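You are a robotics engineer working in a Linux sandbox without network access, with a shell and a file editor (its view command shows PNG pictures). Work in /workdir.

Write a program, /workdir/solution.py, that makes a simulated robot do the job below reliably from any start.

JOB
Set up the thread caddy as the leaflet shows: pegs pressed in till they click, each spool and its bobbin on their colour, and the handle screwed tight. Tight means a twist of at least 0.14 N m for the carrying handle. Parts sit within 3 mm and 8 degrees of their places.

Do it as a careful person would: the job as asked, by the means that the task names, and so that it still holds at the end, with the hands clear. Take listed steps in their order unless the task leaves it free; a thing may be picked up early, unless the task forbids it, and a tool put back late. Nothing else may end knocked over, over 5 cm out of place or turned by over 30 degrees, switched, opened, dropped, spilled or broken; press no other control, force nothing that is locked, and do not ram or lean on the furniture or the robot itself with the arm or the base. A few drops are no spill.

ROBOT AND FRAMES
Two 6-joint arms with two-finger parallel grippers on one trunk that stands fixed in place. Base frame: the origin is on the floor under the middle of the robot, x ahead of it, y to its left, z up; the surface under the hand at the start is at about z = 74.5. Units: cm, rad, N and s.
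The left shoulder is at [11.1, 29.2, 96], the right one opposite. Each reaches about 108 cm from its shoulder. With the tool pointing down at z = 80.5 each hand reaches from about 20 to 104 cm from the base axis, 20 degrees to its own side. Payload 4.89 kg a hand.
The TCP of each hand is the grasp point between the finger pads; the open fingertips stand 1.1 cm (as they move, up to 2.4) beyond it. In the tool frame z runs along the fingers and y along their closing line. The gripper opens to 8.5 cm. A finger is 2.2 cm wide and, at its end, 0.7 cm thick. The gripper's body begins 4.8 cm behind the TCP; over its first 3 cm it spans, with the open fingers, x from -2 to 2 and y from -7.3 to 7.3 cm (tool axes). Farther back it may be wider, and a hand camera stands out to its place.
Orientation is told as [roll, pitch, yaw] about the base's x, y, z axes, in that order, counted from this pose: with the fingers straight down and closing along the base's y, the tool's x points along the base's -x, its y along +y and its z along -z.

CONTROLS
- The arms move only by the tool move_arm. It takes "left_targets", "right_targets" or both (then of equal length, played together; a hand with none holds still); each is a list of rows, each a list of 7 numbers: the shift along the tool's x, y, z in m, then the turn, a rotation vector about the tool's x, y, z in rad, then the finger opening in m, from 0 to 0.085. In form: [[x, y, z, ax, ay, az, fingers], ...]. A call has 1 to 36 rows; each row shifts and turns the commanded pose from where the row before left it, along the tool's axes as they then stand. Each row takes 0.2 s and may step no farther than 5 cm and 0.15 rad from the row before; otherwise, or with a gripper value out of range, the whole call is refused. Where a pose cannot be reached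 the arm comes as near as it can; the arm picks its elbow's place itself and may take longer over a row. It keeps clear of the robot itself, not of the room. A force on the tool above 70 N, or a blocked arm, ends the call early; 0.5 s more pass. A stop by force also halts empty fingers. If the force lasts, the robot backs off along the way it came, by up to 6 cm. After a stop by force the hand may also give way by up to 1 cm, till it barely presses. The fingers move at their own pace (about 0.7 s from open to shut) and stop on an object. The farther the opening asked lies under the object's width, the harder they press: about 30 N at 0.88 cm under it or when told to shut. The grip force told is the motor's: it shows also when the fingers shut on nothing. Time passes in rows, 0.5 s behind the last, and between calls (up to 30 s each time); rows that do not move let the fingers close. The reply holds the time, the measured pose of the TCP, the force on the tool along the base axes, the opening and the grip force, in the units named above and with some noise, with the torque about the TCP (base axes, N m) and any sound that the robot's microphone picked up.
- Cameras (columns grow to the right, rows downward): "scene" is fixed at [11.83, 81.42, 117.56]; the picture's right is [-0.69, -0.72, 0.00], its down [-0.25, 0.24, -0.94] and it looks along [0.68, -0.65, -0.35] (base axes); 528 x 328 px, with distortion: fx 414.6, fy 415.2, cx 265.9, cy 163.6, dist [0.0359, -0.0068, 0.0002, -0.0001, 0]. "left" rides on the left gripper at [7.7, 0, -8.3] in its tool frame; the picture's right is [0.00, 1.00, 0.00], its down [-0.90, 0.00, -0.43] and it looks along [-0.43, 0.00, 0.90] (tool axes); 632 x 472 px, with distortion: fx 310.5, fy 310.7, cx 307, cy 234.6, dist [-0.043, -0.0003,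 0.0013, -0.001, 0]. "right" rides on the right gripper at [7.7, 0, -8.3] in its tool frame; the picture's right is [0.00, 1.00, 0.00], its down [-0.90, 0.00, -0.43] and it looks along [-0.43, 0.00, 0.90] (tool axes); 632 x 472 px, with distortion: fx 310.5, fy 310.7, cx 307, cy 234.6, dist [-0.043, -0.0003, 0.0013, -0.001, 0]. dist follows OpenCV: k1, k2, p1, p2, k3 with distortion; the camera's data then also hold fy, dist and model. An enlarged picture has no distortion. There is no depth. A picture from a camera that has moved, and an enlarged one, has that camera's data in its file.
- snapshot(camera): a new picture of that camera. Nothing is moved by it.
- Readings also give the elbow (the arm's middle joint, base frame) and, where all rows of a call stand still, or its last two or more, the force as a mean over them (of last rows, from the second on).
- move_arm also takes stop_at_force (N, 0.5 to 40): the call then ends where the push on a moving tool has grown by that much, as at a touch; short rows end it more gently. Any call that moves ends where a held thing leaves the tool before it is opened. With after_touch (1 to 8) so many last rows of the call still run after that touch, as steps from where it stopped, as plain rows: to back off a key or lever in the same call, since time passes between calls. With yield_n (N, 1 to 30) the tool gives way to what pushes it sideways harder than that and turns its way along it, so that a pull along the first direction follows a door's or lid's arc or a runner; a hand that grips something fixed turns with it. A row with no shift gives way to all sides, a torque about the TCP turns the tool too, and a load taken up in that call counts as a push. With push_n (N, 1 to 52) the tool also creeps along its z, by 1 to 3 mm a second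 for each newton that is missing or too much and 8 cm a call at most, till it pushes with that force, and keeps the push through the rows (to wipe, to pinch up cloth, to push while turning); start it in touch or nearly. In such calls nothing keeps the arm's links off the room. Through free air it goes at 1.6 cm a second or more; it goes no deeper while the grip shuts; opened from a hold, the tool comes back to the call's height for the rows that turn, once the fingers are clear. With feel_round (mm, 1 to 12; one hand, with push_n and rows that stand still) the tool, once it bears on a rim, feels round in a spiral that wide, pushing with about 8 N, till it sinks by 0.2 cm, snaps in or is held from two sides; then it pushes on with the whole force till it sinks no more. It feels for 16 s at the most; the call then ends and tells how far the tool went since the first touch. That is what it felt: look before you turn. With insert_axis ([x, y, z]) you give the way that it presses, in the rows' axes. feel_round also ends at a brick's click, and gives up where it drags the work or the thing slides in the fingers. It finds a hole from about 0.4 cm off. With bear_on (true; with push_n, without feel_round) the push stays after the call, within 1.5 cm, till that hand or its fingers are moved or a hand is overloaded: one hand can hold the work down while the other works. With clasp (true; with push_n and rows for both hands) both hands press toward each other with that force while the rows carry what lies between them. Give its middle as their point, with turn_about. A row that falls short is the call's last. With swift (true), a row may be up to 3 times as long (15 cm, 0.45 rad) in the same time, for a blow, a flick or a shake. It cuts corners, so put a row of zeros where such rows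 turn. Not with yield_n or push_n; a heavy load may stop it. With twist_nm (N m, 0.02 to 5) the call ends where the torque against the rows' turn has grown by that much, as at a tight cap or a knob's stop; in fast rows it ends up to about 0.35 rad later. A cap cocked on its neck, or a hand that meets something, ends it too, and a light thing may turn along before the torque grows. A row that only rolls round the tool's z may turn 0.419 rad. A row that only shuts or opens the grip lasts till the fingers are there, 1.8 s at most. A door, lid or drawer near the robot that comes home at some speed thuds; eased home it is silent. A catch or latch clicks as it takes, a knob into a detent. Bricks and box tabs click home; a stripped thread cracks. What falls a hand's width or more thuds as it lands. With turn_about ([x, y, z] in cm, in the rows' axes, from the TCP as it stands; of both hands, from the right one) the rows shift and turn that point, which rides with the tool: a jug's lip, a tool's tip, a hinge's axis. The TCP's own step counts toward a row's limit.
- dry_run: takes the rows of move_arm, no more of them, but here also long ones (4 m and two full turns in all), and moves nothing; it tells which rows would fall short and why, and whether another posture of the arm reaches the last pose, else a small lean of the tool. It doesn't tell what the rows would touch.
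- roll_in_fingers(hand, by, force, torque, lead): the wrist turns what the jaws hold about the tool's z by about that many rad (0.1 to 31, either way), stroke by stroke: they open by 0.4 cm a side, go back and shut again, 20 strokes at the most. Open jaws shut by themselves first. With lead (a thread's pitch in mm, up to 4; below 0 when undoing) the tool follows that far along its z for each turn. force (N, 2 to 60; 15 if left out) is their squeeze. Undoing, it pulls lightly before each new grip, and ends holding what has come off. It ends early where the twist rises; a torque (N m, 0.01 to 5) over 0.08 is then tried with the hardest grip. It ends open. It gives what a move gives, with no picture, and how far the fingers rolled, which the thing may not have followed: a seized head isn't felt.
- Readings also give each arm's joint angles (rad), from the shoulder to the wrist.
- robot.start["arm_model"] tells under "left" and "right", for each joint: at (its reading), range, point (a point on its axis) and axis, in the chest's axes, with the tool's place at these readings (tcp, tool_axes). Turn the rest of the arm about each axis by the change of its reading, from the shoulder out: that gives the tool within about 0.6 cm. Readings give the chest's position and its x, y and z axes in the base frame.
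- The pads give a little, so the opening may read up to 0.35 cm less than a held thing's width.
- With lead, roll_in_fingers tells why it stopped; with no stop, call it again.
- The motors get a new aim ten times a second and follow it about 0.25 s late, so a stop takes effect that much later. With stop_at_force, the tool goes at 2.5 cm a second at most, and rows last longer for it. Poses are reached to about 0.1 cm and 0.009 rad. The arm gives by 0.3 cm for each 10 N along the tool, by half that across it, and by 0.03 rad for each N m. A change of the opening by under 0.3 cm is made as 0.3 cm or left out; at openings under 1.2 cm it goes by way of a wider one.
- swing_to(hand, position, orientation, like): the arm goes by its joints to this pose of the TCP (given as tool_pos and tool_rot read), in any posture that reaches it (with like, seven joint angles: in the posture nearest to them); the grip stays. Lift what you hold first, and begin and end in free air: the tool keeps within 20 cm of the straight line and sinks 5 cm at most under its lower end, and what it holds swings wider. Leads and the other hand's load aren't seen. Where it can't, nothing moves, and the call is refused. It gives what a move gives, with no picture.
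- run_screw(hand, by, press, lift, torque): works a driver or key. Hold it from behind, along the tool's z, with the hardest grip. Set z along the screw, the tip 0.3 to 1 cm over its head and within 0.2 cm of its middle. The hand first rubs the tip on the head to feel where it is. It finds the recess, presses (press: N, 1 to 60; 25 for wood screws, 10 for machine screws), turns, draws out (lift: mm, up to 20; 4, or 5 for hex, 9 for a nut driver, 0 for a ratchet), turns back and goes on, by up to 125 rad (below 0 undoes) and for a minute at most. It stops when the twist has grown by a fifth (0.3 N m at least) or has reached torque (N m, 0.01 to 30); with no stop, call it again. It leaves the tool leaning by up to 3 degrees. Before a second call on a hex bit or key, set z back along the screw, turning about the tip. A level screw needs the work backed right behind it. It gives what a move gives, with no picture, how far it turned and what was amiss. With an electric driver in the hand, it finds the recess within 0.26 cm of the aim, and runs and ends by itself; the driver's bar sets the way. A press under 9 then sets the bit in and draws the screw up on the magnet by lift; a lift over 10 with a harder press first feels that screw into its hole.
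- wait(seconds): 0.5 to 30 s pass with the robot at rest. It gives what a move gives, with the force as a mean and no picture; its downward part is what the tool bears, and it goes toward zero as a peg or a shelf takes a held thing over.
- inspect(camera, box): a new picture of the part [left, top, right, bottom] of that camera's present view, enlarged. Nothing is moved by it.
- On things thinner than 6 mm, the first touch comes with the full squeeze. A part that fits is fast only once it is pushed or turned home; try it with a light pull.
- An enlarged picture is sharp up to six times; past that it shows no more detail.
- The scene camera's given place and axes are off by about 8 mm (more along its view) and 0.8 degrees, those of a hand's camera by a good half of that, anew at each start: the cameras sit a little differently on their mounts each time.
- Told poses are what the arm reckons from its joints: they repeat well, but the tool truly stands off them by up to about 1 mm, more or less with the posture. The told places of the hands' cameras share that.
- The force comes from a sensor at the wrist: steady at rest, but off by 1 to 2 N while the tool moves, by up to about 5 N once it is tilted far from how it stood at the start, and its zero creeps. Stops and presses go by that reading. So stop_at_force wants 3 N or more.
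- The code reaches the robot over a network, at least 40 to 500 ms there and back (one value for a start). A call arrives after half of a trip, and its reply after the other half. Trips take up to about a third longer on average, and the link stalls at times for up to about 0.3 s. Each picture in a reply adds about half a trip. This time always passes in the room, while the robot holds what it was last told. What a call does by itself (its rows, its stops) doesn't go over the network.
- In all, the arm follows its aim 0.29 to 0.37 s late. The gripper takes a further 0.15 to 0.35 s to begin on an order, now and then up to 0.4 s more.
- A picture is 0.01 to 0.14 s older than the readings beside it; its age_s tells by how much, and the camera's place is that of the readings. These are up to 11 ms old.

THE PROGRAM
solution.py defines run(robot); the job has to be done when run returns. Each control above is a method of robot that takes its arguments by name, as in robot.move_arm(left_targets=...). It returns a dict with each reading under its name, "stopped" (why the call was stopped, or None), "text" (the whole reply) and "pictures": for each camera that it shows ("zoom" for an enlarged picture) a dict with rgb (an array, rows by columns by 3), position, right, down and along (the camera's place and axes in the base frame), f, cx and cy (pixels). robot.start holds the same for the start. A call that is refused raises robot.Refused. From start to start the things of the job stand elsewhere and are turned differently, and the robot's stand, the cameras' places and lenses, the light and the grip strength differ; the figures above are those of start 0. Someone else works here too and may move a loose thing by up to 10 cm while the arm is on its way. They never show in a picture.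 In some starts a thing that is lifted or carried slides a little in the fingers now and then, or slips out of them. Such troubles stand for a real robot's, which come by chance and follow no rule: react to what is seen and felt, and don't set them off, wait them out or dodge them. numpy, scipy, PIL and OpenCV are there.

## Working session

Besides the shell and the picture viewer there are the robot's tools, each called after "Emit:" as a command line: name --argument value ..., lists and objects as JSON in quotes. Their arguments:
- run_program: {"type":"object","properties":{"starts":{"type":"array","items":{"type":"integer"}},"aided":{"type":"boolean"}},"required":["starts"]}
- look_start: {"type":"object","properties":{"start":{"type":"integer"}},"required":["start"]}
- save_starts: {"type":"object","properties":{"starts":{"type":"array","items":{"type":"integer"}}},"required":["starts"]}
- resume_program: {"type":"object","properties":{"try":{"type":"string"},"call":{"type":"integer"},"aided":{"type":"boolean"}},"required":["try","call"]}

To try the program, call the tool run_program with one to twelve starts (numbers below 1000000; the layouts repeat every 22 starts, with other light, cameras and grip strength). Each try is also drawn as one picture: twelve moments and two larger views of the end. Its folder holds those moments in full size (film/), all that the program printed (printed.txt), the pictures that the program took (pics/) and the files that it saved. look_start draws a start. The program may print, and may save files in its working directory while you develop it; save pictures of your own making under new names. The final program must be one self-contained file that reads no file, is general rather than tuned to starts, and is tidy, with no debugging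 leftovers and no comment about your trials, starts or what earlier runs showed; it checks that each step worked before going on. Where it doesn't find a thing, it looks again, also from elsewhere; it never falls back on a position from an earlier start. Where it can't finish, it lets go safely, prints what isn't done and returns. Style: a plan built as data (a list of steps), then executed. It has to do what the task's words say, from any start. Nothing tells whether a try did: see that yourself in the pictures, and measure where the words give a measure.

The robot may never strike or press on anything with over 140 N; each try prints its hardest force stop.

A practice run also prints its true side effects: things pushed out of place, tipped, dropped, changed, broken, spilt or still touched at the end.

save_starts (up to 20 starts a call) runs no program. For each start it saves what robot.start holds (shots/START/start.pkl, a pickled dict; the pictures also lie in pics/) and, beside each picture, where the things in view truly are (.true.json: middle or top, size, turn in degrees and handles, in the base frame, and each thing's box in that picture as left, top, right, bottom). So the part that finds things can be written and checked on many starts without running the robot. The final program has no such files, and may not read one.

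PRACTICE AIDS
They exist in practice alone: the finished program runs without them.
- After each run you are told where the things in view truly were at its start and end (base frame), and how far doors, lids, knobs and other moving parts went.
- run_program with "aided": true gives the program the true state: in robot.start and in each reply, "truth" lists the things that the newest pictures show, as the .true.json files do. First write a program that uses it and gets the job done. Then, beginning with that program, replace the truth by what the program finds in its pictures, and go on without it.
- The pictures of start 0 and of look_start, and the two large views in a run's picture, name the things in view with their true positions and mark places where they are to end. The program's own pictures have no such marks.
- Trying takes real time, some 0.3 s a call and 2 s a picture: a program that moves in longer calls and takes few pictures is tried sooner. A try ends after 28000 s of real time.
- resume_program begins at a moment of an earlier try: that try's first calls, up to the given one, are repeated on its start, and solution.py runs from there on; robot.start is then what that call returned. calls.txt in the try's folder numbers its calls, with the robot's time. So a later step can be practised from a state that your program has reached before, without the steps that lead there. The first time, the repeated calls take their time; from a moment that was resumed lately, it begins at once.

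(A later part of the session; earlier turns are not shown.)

```bash
cd /workdir && cat src/a_geometry.py src/b_parts.py
```

```text
"""Sets up the thread caddy as its leaflet shows. Lengths are in cm, in the robot's base frame."""
import copy
import functools
import itertools
from dataclasses import dataclass, field, replace

import cv2
import numpy as np
from scipy.spatial.transform import Rotation

X, Y, Z = np.eye(3)
TABLE_Z = 74.5
MAT_Z = 75.2
COLOURS = ("red", "yellow", "green", "blue", "purple")


class Trouble(Exception):
    """A step did not work out."""


class Lost(Trouble):
    """Things are not where they were thought to be."""


# ---------------------------------------------------------------- geometry

def unit(v):
    return v / np.maximum(np.linalg.norm(v, axis=-1, keepdims=True), 1e-9)


def turn(vector):
    return Rotation.from_rotvec(vector).as_matrix()


def angle_between(a, b):
    return float(np.arccos(np.clip(unit(a) @ unit(b), -1, 1)))


def wrapped(angle):
    return (angle + np.pi) % (2 * np.pi) - np.pi


def swing(a, b):
    """The shortest rotation that takes direction a to direction b."""
    pivot = np.cross(a, b)
    return turn(unit(pivot if np.linalg.norm(pivot) > 1e-7 else X) * angle_between(a, b))


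def spread(length, step, least=1):
    """Evenly spaced fractions of a length, about a step apart."""
    count = max(least, int(np.ceil(length / step)))
    return (np.arange(count) + 0.5) / count


def within(points, low, high):
    inside = (points > low) & (points < high)
    return functools.reduce(np.logical_and, np.moveaxis(inside, -1, 0))


class Lathe:
    """A solid of revolution about z.

    Its outline runs from the bottom outward and up, as (radius, height, paint of the following
    side, whether the corner shows as an edge).
    """

    CELL = 0.01

    def __init__(self, outline, at=(0, 0, 0)):
        self.corners = np.array([c[:2] for c in outline], float)
        self.paints = [c[2] for c in outline]
        self.rims = [c[3] for c in outline]
        self.at = np.array(at, float)
        cells = np.round(self.corners / self.CELL).astype(np.int32) + [0, 4]
        filled = np.zeros(tuple(cells.max(0)[::-1] + 5), np.uint8)
        cv2.fillPoly(filled, [cells], 1)
        self.filled = cv2.erode(filled, np.ones((5, 5), np.uint8)) > 0

    def contains(self, points):
        p = points - self.at
        row = np.clip(p[..., 2] / self.CELL + 4.5, 0, self.filled.shape[0] - 1).astype(int)
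        col = np.minimum(np.hypot(p[..., 0], p[..., 1]) / self.CELL + 0.5, self.filled.shape[1] - 1)
        return self.filled[row, col.astype(int)]

    def sides(self):
        for a, b, paint in zip(self.corners, np.roll(self.corners, -1, 0), self.paints):
            if max(a[0], b[0]) > 0:
                yield a, b, unit(np.array([b[1] - a[1], a[0] - b[0]])), paint

    def edges(self, eye, step):
        """Points and directions of the rims and of the contours that an eye there would see."""
        eye = eye - self.at
        points, directions = [], []
        normals = unit((np.roll(self.corners, -1, 0) - self.corners)[:, ::-1] * [1, -1])
        for (r, h), shows, before, after in zip(self.corners, self.rims, np.roll(normals, 1, 0), normals):
            if r > 0:
                a = 2 * np.pi * spread(2 * np.pi * r, step, 20)
                to_eye = np.c_[eye[0] * np.cos(a) + eye[1] * np.sin(a) - r, np.full_like(a, eye[2] - h)]
                a = a[shows | ((to_eye @ before) * (to_eye @ after) < 0)]
                points.append(np.c_[r * np.cos(a), r * np.sin(a), np.full_like(a, h)])
                directions.append(np.c_[-np.sin(a), np.cos(a), 0 * a])
        for a, b, normal, _ in self.sides():
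            if normal[0] < 0.1 or np.linalg.norm(b - a) < 0.2:
                continue
            cosine = (normal @ a - normal[1] * eye[2]) / (normal[0] * np.hypot(*eye[:2]) + 1e-9)
            if abs(cosine) < 0.97:
                r, h = (a + np.outer(spread(np.linalg.norm(b - a), step), b - a)).T
                for side in (-1, 1):
                    t = np.arctan2(eye[1], eye[0]) + side * np.arccos(cosine)
                    points.append(np.c_[r * np.cos(t), r * np.sin(t), h])
                    along = unit(np.r_[(b - a)[0] * np.cos(t), (b - a)[0] * np.sin(t), (b - a)[1]])
                    directions.append(np.tile(along, (len(r), 1)))
        return np.concatenate(points) + self.at, np.concatenate(directions)

    def surface(self, step):
        """Points spread over the surface, and the paint and the normal at each."""
        points, paints, normals = [], [], []
        for a, b, (outward, upward), paint in self.sides():
            for r, h in a + np.outer(spread(np.linalg.norm(b - a), step), b - a):
                t = 2 * np.pi * spread(2 * np.pi * r, step, 4)
                points.append(np.c_[r * np.cos(t), r * np.sin(t), np.full_like(t, h)])
                normals.append(np.c_[outward * np.cos(t), outward * np.sin(t), np.full_like(t, upward)])
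                paints += [paint] * len(t)
        return np.concatenate(points) + self.at, np.array(paints), np.concatenate(normals)


class Box:
    """A block between two values of each of x, y and z."""

    def __init__(self, xs, ys, zs, paint="wood"):
        self.low, self.high = np.sort(np.array([xs, ys, zs], float), 1).T
        self.paint = paint

    def contains(self, points):
        return within(points, self.low + 0.02, self.high - 0.02)

    def edges(self, eye, step):
        """Points and directions of the edges of the top."""
        points, directions = [], []
        for along, across in ((0, 1), (1, 0)):
            size = self.high[along] - self.low[along]
            for limit in (self.low, self.high):
                line = np.tile(self.high, (len(spread(size, 2 * step)), 1))
                line[:, along] -= size * spread(size, 2 * step)
                line[:, across] = limit[across]
                points.append(line)
                directions.append(np.tile(np.eye(3)[along], (len(line), 1)))
        return np.concatenate(points), np.concatenate(directions)

    def surface(self, step):
        lines = [np.linspace(a, b, int(np.ceil((b - a) / step)) + 1) for a, b in zip(self.low, self.high)]
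        grid = np.stack(np.meshgrid(*lines), -1).reshape(-1, 3)
        points = grid[~self.contains(grid)]
        normals = unit(points - np.clip(points, self.low + 0.02, self.high - 0.02))
        return points, np.full(len(points), self.paint), normals


class Shape:
    """Solids that make up one rigid thing. A round part has its foot at the origin and its axis along z."""

    def __init__(self, *solids):
        self.solids = solids
        self._surfaces = {}
        points = self.surface(0.5)[0]
        self.low, self.high = points.min(0) - 0.3, points.max(0) + 0.3
        self.size = float(np.linalg.norm(self.high - self.low))
        if isinstance(solids[0], Lathe):
            self.radius, self.height = solids[0].corners.max(0)
            self.slender = self.height > 3 * self.radius

    def surface(self, step):
        if step not in self._surfaces:
            self._surfaces[step] = [np.concatenate(pieces) for pieces in zip(*(s.surface(step) for s in self.solids))]
        return self._surfaces[step]

    def contains(self, points):
        inside = within(points, self.low, self.high)
        near = points[inside]
        inside[inside] = np.any([s.contains(near) for s in self.solids], 0)
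        return inside


@dataclass
class Body:
    """A shape at a place, with its axes as the columns of a rotation."""

    shape: Shape
    place: np.ndarray
    axes: np.ndarray = field(default_factory=lambda: np.eye(3))
    colour: str = ""

    @property
    def axis(self):
        return self.axes[:, 2]

    @property
    def middle(self):
        return self.to_base((self.shape.low + self.shape.high) / 2)

    @property
    def yaw(self):
        return float(np.arctan2(self.axes[1, 0], self.axes[0, 0]))

    def to_base(self, points):
        return np.asarray(points, float) @ self.axes.T + self.place

    def to_local(self, points):
        return (np.asarray(points, float) - self.place) @ self.axes

    def moved(self, shift, rotation=np.eye(3), about=None):
        about = self.middle if about is None else about
        return replace(self, place=about + rotation @ (self.place - about) + shift, axes=rotation @ self.axes)

    def points(self, step=0.25):
        return self.to_base(self.shape.surface(step)[0])

    def core(self, depth):
        """Points that lie so deep under the surface."""
        points, _, normals = self.shape.surface(0.25)
        return self.to_base(points - depth * normals)

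    def edges(self, eye, step):
        points, directions = zip(*(s.edges(self.to_local(eye), step) for s in self.shape.solids))
        return self.to_base(np.concatenate(points)), np.concatenate(directions) @ self.axes.T


def hidden(points, eye, bodies):
    """Which points the bodies hide from an eye."""
    covered = np.zeros(len(points), bool)
    rays, distances = unit(eye - points), np.linalg.norm(eye - points, axis=1)
    for body in bodies:
        size = body.shape.size / 2
        to_body = body.middle - points
        nearest = (to_body * rays).sum(1)
        near = ~covered & ((to_body ** 2).sum(1) - nearest ** 2 < size ** 2) & (nearest > -size)
        if near.any():
            steps = np.r_[0.05, 0.1, 0.17, np.arange(0.27, min(nearest[near].max() + size, distances.min() - 2), 0.25)]
            samples = points[near, None] + steps[:, None] * rays[near, None]
            covered[near] = body.shape.contains(body.to_local(samples)).any(1)
    return covered


# ---------------------------------------------------------------- the kit

def reel(bore, flange, thick, thread, height, paint):
    return Shape(Lathe([(bore, 0, paint, True), (flange, 0, paint, True), (flange, thick, paint, True),
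                        (thread, thick, "thread", True), (thread, height - thick, paint, True),
                        (flange, height - thick, paint, True), (flange, height, paint, True),
                        (bore, height, "hole", True)]))


def turned(paint, *corners, at=(0, 0, 0)):
    return Lathe([(r, h, paint, bool(shows)) for r, h, shows in corners], at)


def ring(at, inner):
    return turned("brown", (inner, 0, 1), (inner + 0.4, 0, 1), (inner + 0.4, 0.8, 1), (inner, 0.8, 1), at=at)


PEG = Shape(turned("varnish", (0, 0, 0), (0.17, 0, 1), (0.295, 0.15, 0), (0.295, 7.65, 0), (0.17, 7.8, 1), (0, 7.8, 0)))
SPOOL = reel(0.39, 1.595, 0.4, 1.475, 4.4, "wood")
BOBBIN = reel(0.395, 1.045, 0.12, 0.965, 1.2, "metal")
PINCUSHION = Shape(Lathe([(0, 0, "glossy", False), (2.49, 0, "brown", True), (2.49, 2.2, "cushion", True),
                          (2.4, 2.25, "cushion", False), (2.25, 2.9, "cushion", False), (1.75, 3.5, "cushion", False),
                          (0.95, 3.9, "cushion", False), (0, 4.0, "cushion", False)]))
THIMBLE = Shape(turned("metal", (0.72, 0, 1), (0.97, 0, 0), (0.97, 0.25, 1), (0.89, 0.25, 1), (0.86, 1.6, 0),
                       (0.77, 2.12, 1), (0, 2.3, 0), (0, 2.0, 0), (0.65, 1.9, 0)))
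TAPE = Shape(Lathe([(0, 0, "no button", False), (0.7, 0, "pink", False), (2.2, 0, "printed", True), (2.2, 1.83, "printed", True),
                    (2.05, 2.0, "pink", True), (0.8, 2.0, "metal", False), (0.8, 2.1, "metal", True), (0, 2.1, "metal", False)]))
HANDLE = Shape(turned("brown", (0.3, 0, 1), (1.34, 0, 1), (1.34, 1.2, 1), (1.2, 1.2, 0), (0.7, 2.0, 0), (0.58, 4.9, 0),
                      (0.78, 7.3, 0), (1.58, 8.25, 0), (1.69, 9.15, 0), (1.59, 10.05, 1), (0.85, 10.55, 0), (0, 10.55, 0),
                      (0, 1, 0), (0.3, 1, 0)))

# The caddy's frame has its origin on the mat under the green hole; x points to its back and y to its red end.
DECK, RISER = 2.0, 3.83
HOLES = {colour: np.array([0, 5.8 * (2 - i), RISER]) for i, colour in enumerate(COLOURS)}
BIG_RING, SMALL_RING = np.array([-8.4, 10.5, DECK]), np.array([-8.4, -11.0, DECK])
POST, STUD = np.array([-8.4, -4.6, DECK]), np.array([-7.8, 2.0, DECK])
CADDY = Shape(Box((-12.58, 2.9), (-14.97, 14.97), (0, DECK)), Box((-2.81, 2.81), (-14.8, 14.8), (DECK, RISER)),
              *[turned(colour, (0.31, 0, 0), (1.99, 0, 0), (1.99, 0.02, 1), (0.31, 0.02, 1), at=hole)
                for colour, hole in HOLES.items()],
              ring(BIG_RING, 2.59), ring(SMALL_RING, 2.29),
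              turned("brown", (0, 0, 0), (0.595, 0, 1), (0.595, 1.2, 1), (0.39, 1.4, 1), (0, 1.4, 0), at=POST),
              turned("metal", (0, 0, 0), (0.295, 0, 0), (0.295, 0.68, 0), (0.19, 0.8, 1), (0, 0.8, 0), at=STUD))
RACK_HOLES = [np.array([0, 4.5 * k, 1.6]) for k in (2, 1, 0, -1, -2)]
RACK_DEPTH = 1.3
RACK = Shape(Box((-1.5, 1.5), (-11, 11), (0, 1.6)),
             *[turned("hole", (0, 0, 0), (0.33, 0, 0), (0.33, 0.02, 1), (0, 0.02, 0), at=hole) for hole in RACK_HOLES])


@dataclass(frozen=True)
class Grip:
    """A place to take a part: the height on its axis, the width there, and how far the fingertips go past that point.

    The fingers may be set off by the offsets, to either side. They close across the axis, or else endwise.
    """

    height: float
    width: float
    reach: float
    cost: float
    offsets: tuple = (0, 0.5)
    endwise: bool = False


@dataclass(frozen=True)
class Kind:
    """A sort of loose part.

    It is spotted by a patch of one of its paints, of about the area given. Its entry is how far it goes down
    over, or into, the thing that takes it.
    """

    name: str
    shape: Shape
    paints: tuple
    patch: float
    reversible: bool
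    entry: float
    grips: tuple


KINDS = {kind.name: kind for kind in (
    Kind("pincushion", PINCUSHION, ("cushion", "brown"), 22, False, 0.8, (
        Grip(2.1, 4.98, 1.15, 0), Grip(2.1, 4.98, 0.85, 0.5), Grip(2.0, 4.98, 0.55, 2), Grip(1.3, 4.98, 1.0, 2),
        Grip(0.8, 4.98, 0.55, 3))),
    Kind("tape measure", TAPE, ("pink",), 20, False, 0.8, (
        Grip(1.8, 4.4, 0.85, 0), Grip(1.8, 4.4, 0.6, 1), Grip(1.0, 4.4, 0.8, 2), Grip(1.7, 4.4, 1.1, 2),
        Grip(0.4, 4.4, 0.6, 3))),
    Kind("spool", SPOOL, ("thread",), 8, True, 6.38, (
        Grip(4.2, 3.19, 2.2, 0), Grip(4.2, 3.19, 1.3, 0.6), Grip(3.0, 3.19, 1.3, 0.4), Grip(3.0, 3.19, 0.9, 0.6),
        Grip(3.0, 3.19, 0.6, 1.5), Grip(4.2, 3.19, 0.25, 5), Grip(2.2, 4.4, 0.9, 1, endwise=True),
        Grip(2.2, 4.4, -0.7, 3, endwise=True))),
    Kind("handle", HANDLE, ("brown",), 26, False, 0.8, (
        Grip(9.1, 3.38, 1.5, 0), Grip(9.1, 3.38, 0.9, 1.5), Grip(4.4, 1.25, 0.9, 0.2), Grip(4.4, 1.25, 0.6, 0.8),
        Grip(6.3, 1.45, 0.6, 2), Grip(0.6, 2.68, 0.9, 4))),
    Kind("peg", PEG, ("varnish",), 4, True, 1.42, (
        Grip(4.1, 0.6, 1.9, 0), Grip(4.1, 0.6, 1.1, 0.5), Grip(5.5, 0.6, 1.3, 1), Grip(5.5, 0.6, 0.6, 1.2),
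        Grip(7.0, 0.6, 0.6, 2), Grip(3.9, 0.6, 0.14, 2, (0, 0.95)), Grip(5.5, 0.6, 0.14, 2.5, (0, 0.95)),
        Grip(7.0, 0.6, 0.14, 4, (0, 0.95)), Grip(3.9, 7.8, 0.18, 4, (0, 0.5, 0.8, 1.0), True))),
    Kind("bobbin", BOBBIN, ("thread",), 1.3, True, 1.98, (
        Grip(1.1, 2.09, 0.95, 0), Grip(1.1, 2.09, 0.75, 0.5), Grip(1.1, 2.09, 0.55, 1.5), Grip(1.1, 2.09, 0.4, 3),
        Grip(0.6, 2.09, 0.6, 1), Grip(1.1, 2.09, 0.2, 5), Grip(0.6, 1.2, 0.6, 1, endwise=True),
        Grip(0.6, 1.2, 0.1, 3, endwise=True))),
    Kind("thimble", THIMBLE, ("shine",), 2.2, False, 1.4, (
        Grip(1.4, 1.76, 1.05, 0), Grip(1.4, 1.76, 0.75, 0.5), Grip(1.3, 1.76, 0.5, 1.5), Grip(1.3, 1.76, 0.35, 2.5),
        Grip(1.65, 1.76, 0.35, 2.5), Grip(0.8, 1.8, 0.35, 3), Grip(1.15, 2.3, 0.5, 3, endwise=True))),
)}
```

```bash
cd /workdir && cat src/e_arm.py; cat x_log.py x_drop.py x_set.py case.py build.py
```

```text
# ---------------------------------------------------------------- arms

TOOL_DOWN = np.diag([-1.0, 1.0, -1.0])
CAMERA_PLACE = np.array([7.7, 0, -8.3])
WIDE_OPEN = 8.5
LOWER_BALL = unit(Box((-1, 1), (-1, 1), (-1, 0.01)).surface(0.25)[0])


@dataclass
class Pose:
    place: np.ndarray
    axes: np.ndarray

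    def shifted(self, shift):
        return Pose(self.place + shift, self.axes)

    @property
    def yaw(self):
        return float(np.arctan2(-self.axes[0, 1], self.axes[1, 1]))


def tool_axes(yaw, lean):
    """The tool with a level closing line. A positive lean points the fingers away from the camera's side."""
    return turn(yaw * Z) @ turn(-lean * Y) @ TOOL_DOWN


def fingertip(gap):
    """How far the fingertips stand beyond the TCP at this opening."""
    return float(np.sqrt(5.75 ** 2 - (gap / 2 - 0.55) ** 2) - 3.3)


def hand_shape(gap):
    return _hand_shape(round(float(gap) * 20) / 20)


def _hand_shape(gap):
    half, tip = gap / 2, fingertip(gap)
    blocks = [Box((-2, 2), (-3, 3), (-8.5, -4.8)), Box((-5.4, 3.6), (-3.6, 3.6), (-14, -8)),
              Box((3.6, 9.7), (-1.4, 1.4), (-12, -9.3)), Box((6.9, 9.5), (-1.4, 1.4), (-9.3, -8.0))]
    for side in (-1, 1):
        def finger(width, inner, outer, back, front):
            blocks.append(Box((-width, width), (side * inner, side * outer), (tip - back, tip - front)))
        finger(1.1, half, half + 0.75, 3.75, 0)
        finger(0.9, half + 0.7, half + 1.4, 4.2, 0.65)
        finger(2.0, half, half + 1.4, 6, 3.9)
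        for k in range(3):
            finger(1.4, half, np.interp(k, (-0.7, 2), (half + 3.2, 7.3)), 11 if k == 2 else 5.4 + 1.3 * k, 4.1 + 1.3 * k)
    return Shape(*blocks)


class Arm:
    """One arm: its readings, its reach, its camera and its plain moves."""

    def __init__(self, robot, side):
        self.robot, self.side = robot, side
        self.sign = 1 if side == "left" else -1
        self.mount, self.white = np.zeros(6), np.ones(3)
        model = robot.start["arm_model"][side]
        points, axes = np.array(model["point"]), np.array(model["axis"])
        self.root = points[0] + robot.start["chest position"]
        self.span = sum(np.linalg.norm(np.cross(points[b] - points[a], axes[1])) for a, b in ((1, 3), (3, 4)))
        self.sideways = (model["tcp"] - points[0]) @ axes[1]
        self.wrist_link = abs((points[6] - points[5]) @ axes[5])
        self.tool_length = abs((model["tcp"] - points[5]) @ axes[6])
        self.camera = View(robot.start["pictures"][side])
        self.read(robot.start)
        self.camera_axes = self.pose.axes.T @ self.camera.told_axes
        self.opening, self.load, self.load_gap = WIDE_OPEN, None, 0.0
        self.mishaps = []
        self.park = Pose(np.array([42, 52 * self.sign, 110.0]), TOOL_DOWN)

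    def read(self, reply):
        tilt = Rotation.from_euler("xyz", reply[f"{self.side}_tool_rot"]).as_matrix()
        self.pose = Pose(np.array(reply[f"{self.side}_tool_pos"], float), tilt @ TOOL_DOWN)
        self.gap = reply[f"{self.side}_finger_gap"]
        self.force = np.array(reply[f"{self.side}_ft_force"], float)
        self.moment = np.array(reply[f"{self.side}_moment"], float)
        return reply

    def posture(self, pose):
        """For a pose: the spare reach, the wrist's roll and side bend, the arm's heading and its two wrist joints."""
        tool = pose.axes[:, 2]
        wrist = pose.place - self.tool_length * tool
        out = wrist - self.root
        heading = np.arctan2(out[1], out[0]) - np.arcsin(np.clip(self.sideways / np.hypot(*out[:2]), -1, 1))
        across = np.array([-np.sin(heading), np.cos(heading), 0])
        link = unit(np.cross(tool, across))
        inner = wrist - self.wrist_link * link
        spare = self.span - np.linalg.norm(np.cross(inner - self.root, across))
        roll = np.arctan2(np.cross(pose.axes[:, 0], -link) @ tool, pose.axes[:, 0] @ -link)
        return spare, roll, np.arcsin(abs(tool @ across)), heading, (wrist, inner, inner - self.sideways * across)

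    def reaches(self, pose, spare=1.5):
        left, roll, bend, _, _ = self.posture(pose)
        return spare < left < 55 and abs(roll) < 2.9 and bend < 1.2 and self.sign * pose.place[1] > -35

    def mishaps_at(self, pose):
        """How often something has gone wrong in the present step with the hand at or over this pose."""
        return sum(np.linalg.norm((pose.place - other.place)[:2]) < 1.5 and np.linalg.norm(pose.axes - other.axes) < 0.5
                   for other in self.mishaps)

    def drawn_in(self, pose):
        """The pose, brought toward the shoulder as far as is needed to reach it."""
        for _ in range(4):
            short = 1.0 - self.posture(pose)[0]
            if short > 0:
                pose = pose.shifted((short + 0.1) * unit((self.root - pose.place + self.tool_length * pose.axes[:, 2]) * [1, 1, 0]))
        return pose

    def bulk(self, pose, gap):
        """Points on the hand and round the joints of the wrist."""
        joints = (pose.place - 18 * pose.axes[:, 2], *self.posture(pose)[4])
        return np.concatenate([self.hand(pose, gap).points(0.35)]
                              + [joint + radius * LOWER_BALL for joint, radius in zip(joints, (5.5, 6.5, 6.5, 6.5))])

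    def between(self, a, b, pace, swivel=0.14):
        """Poses from a to b along a straight line, turning the way that the wrist's range allows."""
        (_, roll_a, _, heading_a, _), (_, roll_b, _, heading_b, _) = self.posture(a), self.posture(b)
        allowed = roll_b - roll_a + heading_b - heading_a
        yaw = allowed + wrapped(b.yaw - a.yaw - allowed)
        rest = Rotation.from_matrix(turn(-yaw * Z) @ b.axes @ a.axes.T).as_rotvec()
        count = int(np.ceil(max(np.linalg.norm(b.place - a.place) / pace,
                                np.linalg.norm(rest + yaw * Z) / swivel, 1e-3)))
        return [Pose(a.place + t * (b.place - a.place), turn(t * yaw * Z) @ turn(t * rest) @ a.axes)
                for t in np.arange(1, count + 1) / count]

    def play(self, rows, **options):
        rows = [[float(x) for x in row] + [self.opening / 100] for row in rows]
        reply = self.read(self.robot.move_arm(**{f"{self.side}_targets": rows}, **options))
        if self.load and self.gap < self.load_gap - 0.35:
            self.load = None
            raise Lost("it has slipped out of the fingers")
        return reply

    def move(self, *goals, pace=4.0, **options):
        """Passes through the goals in straight lines. Gives the last reply, which tells of any stop."""
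        path = [self.pose]
        for goal in goals:
            path += self.between(path[-1], goal, pace)
        rows = [np.r_[(b.place - a.place) @ a.axes / 100, Rotation.from_matrix(a.axes.T @ b.axes).as_rotvec()]
                for a, b in zip(path, path[1:])]
        for first in range(0, len(rows), 36):
            reply = self.play(rows[first:first + 36], **options)
            if reply["stopped"]:
                break
        return reply

    def set_fingers(self, opening):
        self.opening = float(np.clip(opening, 0, WIDE_OPEN))
        return self.play([np.zeros(6)] * 3)

    def hand(self, pose=None, gap=None):
        pose = pose or self.pose
        return Body(hand_shape(self.gap if gap is None else gap), pose.place, pose.axes)

    def jaws(self):
        """The fingers and the space between them."""
        half = self.gap / 2 + 0.7
        return Body(Shape(Box((-1, 1), (-half, half), (-4.8, fingertip(self.gap) - 0.2))), self.pose.place, self.pose.axes)

    def take(self, body):
        """Notes that the hand holds this body."""
        self.load = replace(body, place=(body.place - self.pose.place) @ self.pose.axes, axes=self.pose.axes.T @ body.axes)
        self.load_gap = self.gap

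    def held(self, pose=None):
        pose = pose or self.pose
        return replace(self.load, place=pose.place + pose.axes @ self.load.place, axes=pose.axes @ self.load.axes)

    def slack(self):
        """How far the load could slide down and still hang in the fingers."""
        return float(np.clip(self.held().points(0.5)[:, 2].max() - self.hand().points(0.35)[:, 2].min(), 0.5, 5.5))

    def pose_to_put(self, target):
        """The nearest pose that has the load where the target is."""
        axes = swing(self.held().axis, target.axis) @ self.pose.axes
        return Pose(target.place - axes @ self.load.place, axes)

    def camera_at(self, pose, gap=None):
        """What the camera's view would be at this pose, without a picture."""
        view = copy.copy(self.camera)
        view.told_eye, view.told_axes = pose.place + pose.axes @ CAMERA_PLACE, pose.axes @ self.camera_axes
        view.blockers = [self.hand(pose, gap)]
        view.remount(self.mount)
        return view

    def picture(self, target=None, width=None):
        """A new picture: the whole view, or an enlarged one that is so wide at the target."""
        if target is None:
            taken = self.robot.snapshot(camera=self.side)["pictures"][self.side]
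        else:
            camera = self.camera_at(self.pose)
            half = np.minimum(width / camera.pixel_size(target), camera.size[0]) * camera.size / camera.size[0] / 2
            centre = np.clip(camera.project(target), half, camera.size - half)
            box = [int(round(x)) for x in np.r_[centre - half, centre + half]]
            taken = self.robot.inspect(camera=self.side, box=box)["pictures"]["zoom"]
        return View(taken, self.mount, [self.hand()], self.white)

    def aimed_at(self, target, yaw, slant, distance, above_axis=0.1):
        """The pose from which the camera sees the target at this slant from straight down."""
        axes = tool_axes(yaw, slant + above_axis - angle_between(self.camera_axes[:, 2], Z))
        eye = target - distance * (turn(yaw * Z) @ [np.sin(slant), 0, -np.cos(slant)])
        return Pose(eye - axes @ CAMERA_PLACE, axes)
# dev-only instrumentation
import pickle, time, traceback, sys
np.set_printoptions(precision=2, suppress=True, linewidth=170)
_L = dict(n=0, truth={}, w=None, step=None, t0=time.time(), views=[], fits=[], clock=0)
_log = open('log.txt', 'w')
def L(*a): print(f"{_L['clock']:.0f}s", *a, file=_log, flush=True)
def _dump(v): 
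    d = {k: x for k, x in v.__dict__.items() if k not in ('of_interest', 'blockers')}; d['rgb'] = cv2.imencode('.jpg', v.rgb, [1, 97])[1]; return d
class _R:
    def __init__(s, r): s.r = r; s.start = r.start; s.Refused = r.Refused
    def __getattr__(s, name):
        f = getattr(s.r, name)
        def g(**k):
            t0 = time.time(); rep = f(**k); T = _L.setdefault('T', {}); T[name[:4]] = T.get(name[:4], 0) + time.time() - t0; _L['n'] += 1; _L['clock'] = rep.get('clock', _L['clock'])
            for t in rep.get('truth') or []: _L['truth'][t['name']] = t
            if name not in ('inspect', 'snapshot'):
                extra = [l for l in rep['text'].splitlines() if not l.startswith(('left', 'right', 'chest', 'clock', 'stopped'))]
                opts = {a[:6]: b for a, b in k.items() if 'targets' not in a and a != 'insert_axis'}
                st = rep['stopped'] or ''
                if 'force on the tool changed' in st: st = 'TOUCH'
                if st or extra or set(opts) - {'stop_a'}:
                    sd = _L['w'].arm.side
                    L('   call', _L['n'], name[:4], opts, 'z', rep[sd + '_tool_pos'][2], 'F', np.array(rep[sd + '_ft_force']).round(1), 'Mz', rep[sd + '_moment'][2], 'gap', rep[sd + '_finger_gap'], st[:150], ' / '.join(extra)[:300])
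            return rep
        return g
def _err(step, body):
    c = [t for n, t in _L['truth'].items() if step.kind.name.split()[0] in n and step.thread in n]
    if not c: return ''
    m = body.to_base([0, 0, body.shape.height / 2]); t = min(c, key=lambda t: np.linalg.norm(m - t['centre']))
    if step.kind.name == 'peg' and np.linalg.norm((m - t['centre'])[:2]) > 2: return ''
    return f"err{m - t['centre']} tilt {np.degrees(tilt_of(head_up(body).axis)):.1f}/{t.get('tilt')}"
def _wrap(cls, name, before=None, after=None):
    f = getattr(cls, name)
    def g(s, *a, **k):
        b = before(s, *a, **k) if before else None
        try: r = f(s, *a, **k)
        except Trouble as e:
            if not hasattr(e, 'told'):
                e.told = 1; L('TROUBLE in', name, 'call', _L['n'], e)
                if _L['views'] and _L['w'].scene and _L['w'].scene.ground: _case('trouble', _L['views'][-2:], _L['w'].scene.loose.get(_L['step']), _L['w'].scene.bodies(but=_L['step']), state=_state(_L['w']))
                if _L['views']: _shot('trouble', _L['views'][-1], [x for x in [_L['w'].arm.load and _L['w'].arm.held(), _L['w'].scene and _L['w'].scene.loose.get(_L['step'])] if x])
            raise
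        if after: after(s, r, b, *a, **k)
        return r
    setattr(cls, name, g)
def _pic(s, v, b, *a, **k):
    v.tag = _L['n']; v.hand = (s.pose.place, s.pose.axes, s.gap); _L['views'].append(v)
    del _L['views'][:-4]
_wrap(Arm, 'picture', None, _pic)
def _shot(name, view, bodies):
    im = view.rgb.copy()
    for b in bodies:
        P, _ = seen_edges(b, view, [o for o in bodies if o is not b], .15)
        for u in view.project(P): cv2.circle(im, (int(round(u[0] * 8)), int(round(u[1] * 8))), 6, (0, 255, 255), -1, cv2.LINE_AA, 3)
    cv2.imwrite(f"{view.tag:04d}_{name}.jpg", im[..., ::-1])
def _b(b): return None if b is None else ([k for k, x in globals().items() if x is b.shape][0], b.place, b.axes, b.colour)
def _case(name, views, body, others, **more):
    pickle.dump(dict(views=[_dump(v) for v in views], body=_b(body), others=[_b(o) for o in others], truth=dict(_L['truth']), step=_L['step'] and PLAN.index(_L['step']), **more), open(f"{views[-1].tag:04d}_{name}.pkl", 'wb'))
def _state(s):
    c = s.scene
    return dict(n=_L['n'], caddy=_b(c.caddy), rack=_b(c.rack), heights=cv2.imencode('.png', np.round((c.ground.heights - TABLE_Z) * 100).astype(np.uint16))[1], limits=c.ground.limits, frame=_b(c.ground.frame), loose={PLAN.index(k): _b(x) for k, x in c.loose.items()}, done=[PLAN.index(k) for k in c.done], arm=s.arm.side,
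                arms=[dict(mount=a.mount, white=a.white, opening=a.opening, pose=(a.pose.place, a.pose.axes), gap=a.gap) for a in s.arms])
def _do(s, step, *a):
    _L['step'] = step; L('==', step.name, f"call {_L['n']} real {time.time() - _L['t0']:.0f}"); pickle.dump(_state(s), open(f"state{PLAN.index(step):02d}.pkl", 'wb'))
_wrap(Worker, 'do', _do)
_wrap(Worker, 'calibrate', None, lambda s, r, b, arm: L('mount', arm.side, arm.mount.round(3), s.scene.caddy.place))
def _look(s, r, b, step, *a):
    r = _L['views'][-2:]
    body = s.scene.loose[step]; L(' look', s.arm.side[0], 'moved', body.middle - b.middle, _err(step, body), f"e {evidence(body, r, s.scene.bodies(but=step)):.2f}")
    for v in r: _shot('look', v, [body])
    _case('look', r, body, s.scene.bodies(but=step), state=_state(s))
_wrap(Worker, 'look', lambda s, step, *a: s.scene.loose[step], _look)
def _there(s, r, b, step, body):
    v, o = _L['views'][-1], s.scene.bodies(but=step); seen, _ = fit(body, [v], o, (0.1, 0.1, 0.05, 0.02, 0.02, 0.02), narrowing(0.2)); L(f' there e {evidence(seen, [v], o):.2f}', seen.middle - body.middle); _case('there', [v], body, o)
_wrap(Worker, 'still_there', None, _there)
def _fetch(s, step, t):
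    p = t.hold.on(t.pick.body); q = t.hold.on(t.put.body)
    L(' pick', f"{t.arm.side[0]}{'' if t.to_seat else '>up' if t.put.body.axis[2] > .9 else '>lie'}[{t.cost:.1f} h{t.hold.cost:.1f} p{t.pick.cost:.1f}/{tilt_of(-p.axes[:, 2]):.1f} q{t.put.cost:.1f}/{tilt_of(-q.axes[:, 2]):.1f}] lean {t.hold.lean:.2f} grip {t.hold.grip.height},{t.hold.grip.reach} at {s.scene.caddy.to_local(t.pick.body.middle).round(1)} ax {(t.pick.body.axis @ s.scene.caddy.axes).round(2)} z {p.place[2]:.2f}")
_wrap(Worker, 'pick_up', _fetch)
_find_held = find_held
def find_held(b, view, others, jaws, slack):
    frame = jaws.axes; _case('load', [view], b, others, frame=frame, slack=slack)
    h, sup = _find_held(b, view, others, jaws, slack)
    L(' load', view.tag, 'shift(tool)', (h.middle - b.middle) @ frame, 'turn', (np.cross(b.axis, h.axis) @ frame).round(3).tolist()[:2], f"sup {sup:.2f}", _err(_L['step'], h)); _shot('load', view, [h])
    return h, sup
_find_caddy_near = find_caddy_near
def find_caddy_near(b, views, others):
    c, sup = _find_caddy_near(b, views, others); p = _L['step'].seat if _L['step'] else np.zeros(3)
    L(' caddy', c.to_base(p) - b.to_base(p), f"yaw {c.yaw - b.yaw:.3f} sup {sup:.2f}"); return c, sup
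_wrap(Worker, 'seat', None, lambda s, r, b, step, t: L(' seated, off', s.arm.held().place - s.scene.seated(step).place))
def _conf(s, r, b, step):
    v = _L['views'][-1]; L(' done', _err(step, s.scene.seated(step))); _shot('done', v, [s.scene.seated(step)])
_wrap(Worker, 'confirm', None, _conf)
def _read(s, r, b, views, *a):
    was, done, t0 = b
    def note(st):
        if r[st] == 0: return 'MISSING'
        body = s.loose[st]; e = _err(st, body); off = e and np.abs(np.array(e[4:e.index(']')].split(), float)).max() > .4
        moved = st in was and np.linalg.norm(body.middle - was[st].middle) > 1
        return f"e{r[st]:.2f} at{s.caddy.to_local(body.middle).round(1)} {e}" if moved or off or st in done else ''
    L('read', len(views), f'pics {time.process_time() - t0:.0f}s', 'REOPENED' * (len(done) > len(s.done)), ' | '.join(f"{st.name} {note(st)}" for st in r if note(st)))
    _case('survey', views, s.caddy, s.bodies()[1:], state=_state(_L['w']), was={PLAN.index(k): _b(x) for k, x in was.items()})
_wrap(Scene, 'read', lambda s, *a: (dict(s.loose), list(s.done), time.process_time()), _read)
for _n in ('travel', 'go', 'lower', 'refit_load', 'refit_caddy', 'press', 'screw', 'set_down', 'attempt', 'withdraw'): _wrap(Worker, _n)
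_wrap(Worker, 'put_aside', lambda s, step: L(' put aside'))
_wrap(Worker, '__init__', lambda s, *a: _L.__setitem__('w', s))
_run = run
def run(robot):
    try: _run(_R(robot))
    except Exception:
        print(traceback.format_exc()[-300:] if not isinstance(sys.exc_info()[1], Trouble) else sys.exc_info()[1]); L(traceback.format_exc())
    w = _L['w']; print('done', len(w.scene.done) if w.scene else None, f"real {time.time() - _L['t0']:.0f} cpu {time.process_time():.0f}"); import resource; L({k: round(x) for k, x in _L['T'].items()}, 'rss', resource.getrusage(0).ru_maxrss // 1024)
# dev only: forced drops
_rng = np.random.default_rng(int(time.time() * 1000) % 100000); _D = dict(armed=False, dropped=[])
def _arm(s, r, b, step, t):
    if PLAN.index(step) in _DROP and step not in _D['dropped']: _D['armed'] = True; _D['dropped'].append(step)
_wrap(Worker, 'pick_up', None, _arm)
_play = Arm.play
def _play2(s, rows, **o):
    if not (_D['armed'] and s.load): return _play(s, rows, **o)
    _D['armed'] = False; k = int(_rng.integers(0, max(1, len(rows) - 2)))
    rows = [[float(x) for x in row] + [(s.opening if i < k else s.load_gap + .4) / 100] for i, row in enumerate(rows)]
    s.read(s.robot.move_arm(**{f"{s.side}_targets": rows}, **o)); s.load = None; s.opening = s.load_gap + .4; _play(s, STILL[:3]); L('FORCED DROP row', k, 'of', len(rows))
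    raise Lost('dropped')
Arm.play = _play2
def _run(robot):
    w = Worker(robot, PLAN); w.prepare(); global TRIES; TRIES = 5
    for k in _ONLY:
        try: w.do(PLAN[k])
        except Trouble as e: print(e)
    w.park()
_ONLY=list(range(15)); _DROP=[2,4,6,7,9,10,12,13]
from sv import *
np.set_printoptions(precision=2,suppress=True,linewidth=200)
def mk(b): return None if b is None else Body(globals()[b[0]],b[1],b[2],b[3])
def case(path):
    D=pickle.load(open(glob.glob(path)[0],'rb')); V=[]
    for d in D['views']:
        v=View.__new__(View); v.__dict__.update(d); v.of_interest=True; v.rgb=cv2.imdecode(d['rgb'],1); v.blockers=[Body(hand_shape(v.hand[2]),v.hand[0],v.hand[1])]; V.append(v)
    D['views']=V; D['body']=mk(D['body']); D['others']=[mk(o) for o in D['others']]
    return D
class FakeRobot:
    start=pickle.load(open(sorted(glob.glob('/workdir/shots/*/start.pkl'))[0],'rb'))
def restore(S):
    """Worker from a saved state"""
    w=Worker(FakeRobot,PLAN); c=w.scene=Scene(PLAN,mk(S['caddy'])); c.rack=mk(S['rack'])
    c.ground=Relief(mk(S['frame']),(cv2.imdecode(S['heights'],-1)/100+TABLE_Z).astype(np.float32),S['limits'])
    c.loose={PLAN[k]:mk(b) for k,b in S['loose'].items()}; c.done=[PLAN[k] for k in S['done']]
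    for a,d in zip(w.arms,S['arms']):
        a.mount,a.white,a.opening,a.pose,a.gap=d['mount'],d['white'],d['opening'],Pose(*d['pose']),d['gap']
        if a.side==S['arm']: w.arm=a
    return w
def state(run,k): return restore(pickle.load(open(glob.glob(f'runs/{run}/state{k:02d}.pkl')[0],'rb')))
@functools.lru_cache(None)
def picfiles(run):
    ns=[int(l.split()[0]) for l in open(f'runs/{run}/calls.txt') if 'inspect' in l or 'snapshot' in l]
    return dict(zip(ns,sorted(glob.glob(f'runs/{run}/pics/*.png'),key=lambda f:int(f.split('/')[-1].split('_')[0]))[3:]))
def pic(run,n,arm,gap=0):
    f=picfiles(run)[n]; d=json.load(open(f[:-3]+'json')); d['rgb']=cv2.imread(f)[...,::-1].copy()
    v=View(d,arm.mount,[],arm.white); axes=v.told_axes@arm.camera_axes.T; v.blockers=[arm.hand(Pose(v.told_eye-axes@CAMERA_PLACE,axes),gap)]; v.tag=n
    return v
def parts(b,V,o):
    return f"sup {fit(b,V,o,[1e-4]*6,(0.05,))[1]:.2f} paint {paint_match(b,V,o).mean():.2f}"
def crop(v,b,others=(),size=300,outline=True,pad=1.3):
    u=v.project(b.points(.5)); c=(u.min(0)+u.max(0))/2; h=np.ptp(u,axis=0).max()/2*pad; s=size/2/h
    im=cv2.warpAffine(v.rgb,np.array([[s,0,size/2-s*c[0]],[0,s,size/2-s*c[1]]]),(size,size),flags=cv2.INTER_CUBIC)
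    if outline:
        for p in (v.project(seen_edges(b,v,list(others),.2)[0])-c)*s+size/2: cv2.circle(im,(int(p[0]*8),int(p[1]*8)),8,(0,255,255),-1,cv2.LINE_AA,3)
    return im
import sys,glob
s=''.join(open(f).read() for f in sorted(glob.glob('/workdir/src/*.py')))
for x in sys.argv[1:]: s+='\n\n'+open(x).read()
open('/workdir/solution.py','w').write(s); compile(s,'solution.py','exec'); print(len(s.splitlines()),'lines')
```

```bash
cd /workdir && cat src/d_finding.py src/d_ground.py; for f in 10 5 7; do echo == $f; cat runs/028_start$f/printed.txt | tail -30; done
```

```text
# ---------------------------------------------------------------- finding the caddy

def patches(view, mask, height, least):
    """The middle pixels, places and areas of a mask's patches, taken to lie at this height. The largest come first."""
    _, _, stats, centres = cv2.connectedComponentsWithStats(mask.astype(np.uint8))
    if len(centres) < 2:
        return []
    places = view.on_level(centres[1:], height)
    sides = [view.on_level(centres[1:] + step, height) - places for step in np.eye(2)]
    areas = stats[1:, cv2.CC_STAT_AREA] * np.linalg.norm(np.cross(*sides), axis=1)
    return [(centres[1 + i], places[i], areas[i]) for i in np.argsort(-areas) if areas[i] >= least]


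def spot_caddy(view):
    """The caddy as the row of coloured discs in this view places it, or None."""
    discs = [(HOLES[colour], place) for colour in COLOURS if colour != "yellow"
             for _, place, area in patches(view, view.likeness(colour) > 0.3, MAT_Z + RISER, 8.5) if area < 16]
    best = None
    for (hole_a, a), (hole_b, b) in itertools.combinations(discs, 2):
        if abs(np.linalg.norm(a - b) - (hole_a - hole_b)[1]) > 0.9 or hole_a[1] == hole_b[1]:
            continue
        axes = turn(np.arctan2(b[0] - a[0], a[1] - b[1]) * Z)
        caddy = Body(CADDY, (a + b - axes @ (hole_a + hole_b)) / 2, axes)
        if sum(np.linalg.norm(caddy.to_base(hole) - place) < 0.6 for hole, place in discs) >= 3:
            caddy, support = fit(caddy, [view], [], (1, 1, 1, 0.02, 0.02, 0.1), (0.6, 0.4, 0.3, 0.2, 0.15, 0.1), step=0.4)
            if support > (best[0] if best else 0.35):
                best = support, caddy


def solve_mount(sightings):
    """How the camera sits on its mount, and where the caddy stands, from (view, caddy as it shows there)."""
    marks = np.array([HOLES["red"], HOLES["purple"], BIG_RING, SMALL_RING])
    first = sightings[0][1]
    caddy = Body(CADDY, np.r_[first.place[:2], MAT_Z], turn(first.yaw * Z))
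    rows, offsets = [np.diag([0.04] * 3 + [3.0] * 3 + [1e-4] * 3)], [np.zeros(9)]
    for view, seen in sightings:
        for true, shown in zip(caddy.to_base(marks), seen.to_base(marks)):
            turning = np.cross(view.told_axes.T, shown - view.told_eye).T
            rows.append(np.c_[view.told_axes, turning, -X, -Y, -np.cross(Z, true - caddy.place)])
            offsets.append(true - shown)
    rows, offsets = np.concatenate(rows), np.concatenate(offsets)
    solution = np.linalg.lstsq(rows, offsets, rcond=None)[0]
    error = np.sqrt(np.mean((rows @ solution - offsets)[9:] ** 2))
    return solution[:6], caddy.moved(np.r_[solution[6:8], 0], turn(solution[8] * Z), caddy.place), error


# ---------------------------------------------------------------- the table

class Relief:
    """Heights over the table on a grid that lies square to the mat. The limits are the mat's corners."""

    CELL = 0.15
    LOW, HIGH = np.array([-42.0, -72.0]), np.array([32.0, 72.0])

    def __init__(self, frame, heights=None, limits=None):
        self.frame, self.limits = frame, limits
        self.xs, self.ys = (np.arange(low, high, self.CELL) for low, high in zip(self.LOW, self.HIGH))
        self.heights = np.full((len(self.xs), len(self.ys)), TABLE_Z, np.float32) if heights is None else heights
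        self._widened = [self.heights]

    def cells(self, points):
        index = np.rint((self.frame.to_local(points)[..., :2] - self.LOW) / self.CELL).astype(int)
        return np.clip(index[..., 0], 0, len(self.xs) - 1), np.clip(index[..., 1], 0, len(self.ys) - 1)

    def grid(self, height):
        return self.frame.to_base(np.stack(np.meshgrid(self.xs, self.ys, [height - MAT_Z], indexing="ij"), -1)[:, :, 0])

    def plus(self, bodies):
        heights = self.heights.copy()
        for body in bodies:
            points = body.points(0.1)
            np.maximum.at(heights, self.cells(points), points[:, 2])
        return Relief(self.frame, heights, self.limits)

    def cleared(self, body):
        """The relief without whatever will be inside a part that is put there."""
        points = body.points(0.1)
        outline = cv2.convexHull(np.stack(self.cells(points)[::-1], 1).astype(np.int32))
        inside = cv2.fillConvexPoly(np.zeros(self.heights.shape, np.uint8), outline, 1) > 0
        return Relief(self.frame, np.where(inside, np.minimum(self.heights, np.float32(points[:, 2].min())), self.heights),
                      self.limits)

    def widened(self, cells):
        """The heights with everything grown sideways by so many cells."""
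        while len(self._widened) <= cells:
            kernel = cv2.MORPH_CROSS if len(self._widened) % 2 else cv2.MORPH_RECT
            self._widened.append(cv2.dilate(self._widened[-1], cv2.getStructuringElement(kernel, (3, 3))))
        return self._widened[cells]

    def depth(self, points, margin=0.0):
        """How far the points would have to rise to be above all that is within the margin of them."""
        return float((self.widened(round(margin / self.CELL))[self.cells(points)] - points[:, 2]).max())

    def room(self, points):
        """How many cells of sideways room the points have on a way straight down to where they are, up to 8."""
        cells, levels = self.cells(points), points[:, 2] - 0.06
        for margin in (8, 6, 4, 3, 2, 1):
            if (self.widened(margin)[cells] < levels).all():
                return margin
        return 0

    def rested(self, body):
        return body.moved(self.depth(body.points()) * Z)

    def under(self, view, pixel, lift):
        """The first point on a pixel's ray that is no more than the lift above the surface."""
        levels = lift + np.arange(MAT_Z + 4, TABLE_Z - 0.2, -0.1)
        points = view.on_level(np.tile(pixel, (len(levels), 1)), levels)
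        return points[np.argmax(self.heights[self.cells(points)] + lift >= points[:, 2])]


def mosaic(relief, views, paints, height):
    """How well the views show each paint at each cell, at best; below zero where none frames the cell."""
    points = relief.grid(height)
    best = np.full((len(paints),) + points.shape[:2], -1.0)
    for view in views:
        pixels = view.project(points)
        framed = ((pixels > 2) & (pixels < view.size - 3)).all(-1)
        for layer, paint in zip(best, paints):
            layer[framed] = np.maximum(layer[framed], sample(view.likeness(paint), pixels[framed]))
    return best


def map_ground(caddy, views):
    """The table with its mat and with the clutter round it, taken to rise from its edges like a heap of cloth.

    What begins right behind the mat is the leaflet, which slopes up on its stand.
    """
    relief = Relief(caddy)
    xs, ys = np.meshgrid(relief.xs, relief.ys, indexing="ij")
    wood, grey = mosaic(relief, views, ("wood", "grey"), MAT_Z)
    seen, grey = wood >= 0, grey > 0.5
    bare = (wood > 0.3) & ~grey
    limits = []
    for axis, line in enumerate((relief.xs, relief.ys)):
        for side, end in ((-1, CADDY.low[axis]), (1, CADDY.high[axis])):
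            border = sum(np.roll(grey, side * k, axis) & np.roll(bare, -side * 2 * k, axis) & ~grey for k in (1, 3))
            limits.append(line[np.argmax(border.sum(1 - axis) * (side * (line - end) > 1))])
    front, back, right, left = limits
    mat = (xs > front) & (xs < back) & (ys > right) & (ys < left)
    near_mat = cv2.dilate(mat.astype(np.uint8), square(7)) > 0
    clutter = (~near_mat & ~bare & (xs > front) & (seen | (xs > back))).astype(np.uint8)
    cv2.drawContours(clutter, cv2.findContours(clutter, cv2.RETR_EXTERNAL, cv2.CHAIN_APPROX_SIMPLE)[0], -1, 1, -1)
    clutter = cv2.morphologyEx(clutter, cv2.MORPH_OPEN, cv2.getStructuringElement(cv2.MORPH_ELLIPSE, (39, 39)))
    heap = np.minimum(1.0 + 1.1 * relief.CELL * cv2.distanceTransform(clutter, cv2.DIST_L2, 5), 13)
    leaflet = (clutter * (np.abs(xs - back - 4) < 1) * (ys > right) * (ys < left)).max(0, keepdims=True)
    slope = np.minimum(1.75 * (xs - back), 28) * cv2.dilate(leaflet, square(15))
    relief.heights[mat] = MAT_Z
    relief.heights[clutter > 0] = MAT_Z + np.maximum(heap, slope)[clutter > 0]
    relief.limits = np.array([[front, right], [back, left]])
    return relief
== 10
The peg of the green hole: dropped.
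The peg of the purple hole: dropped.
The yellow spool: dropped.
The green spool: dropped.
The green spool: it has been moved.
The purple spool: dropped.
The purple spool: it has been moved.
The red bobbin: dropped.
The red bobbin: there is no way to take it.
The red bobbin: there is no way to take it.
The red bobbin: there is no way to take it.
The red bobbin: there is no way to take it.
gave up on the red bobbin
The green bobbin: dropped.
The blue bobbin: dropped.
done 14 real 4381 cpu 378
== 5
The peg of the green hole: dropped.
The peg of the purple hole: dropped.
The yellow spool: dropped.
The green spool: dropped.
The green spool: it has been moved.
The green spool: it has been moved.
The purple spool: dropped.
The red bobbin: dropped.
The green bobbin: dropped.
The blue bobbin: dropped.
The blue bobbin: there is no way to take it.
The blue bobbin: there is no way to take it.
The blue bobbin: there is no way to take it.
The blue bobbin: there is no way to take it.
gave up on the blue bobbin
done 14 real 4995 cpu 738
== 7
The peg of the green hole: dropped.
The peg of the purple hole: dropped.
The peg of the purple hole: there is no way to take it.
The peg of the purple hole: there is no way to take it.
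The peg of the purple hole: there is no way to take it.
The peg of the purple hole: there is no way to take it.
gave up on the peg of the purple hole
The yellow spool: dropped.
The green spool: dropped.
The purple spool: dropped.
The red bobbin: dropped.
The green bobbin: dropped.
The green bobbin: there is no way to take it.
The green bobbin: there is no way to take it.
The green bobbin: there is no way to take it.
The green bobbin: there is no way to take it.
gave up on the green bobbin
The blue bobbin: dropped.
The blue bobbin: it is not where it was.
The blue bobbin: it is not where it was.
The blue bobbin: it is not where it was.
The blue bobbin: it is not where it was.
gave up on the blue bobbin
done 12 real 7423 cpu 1337
```

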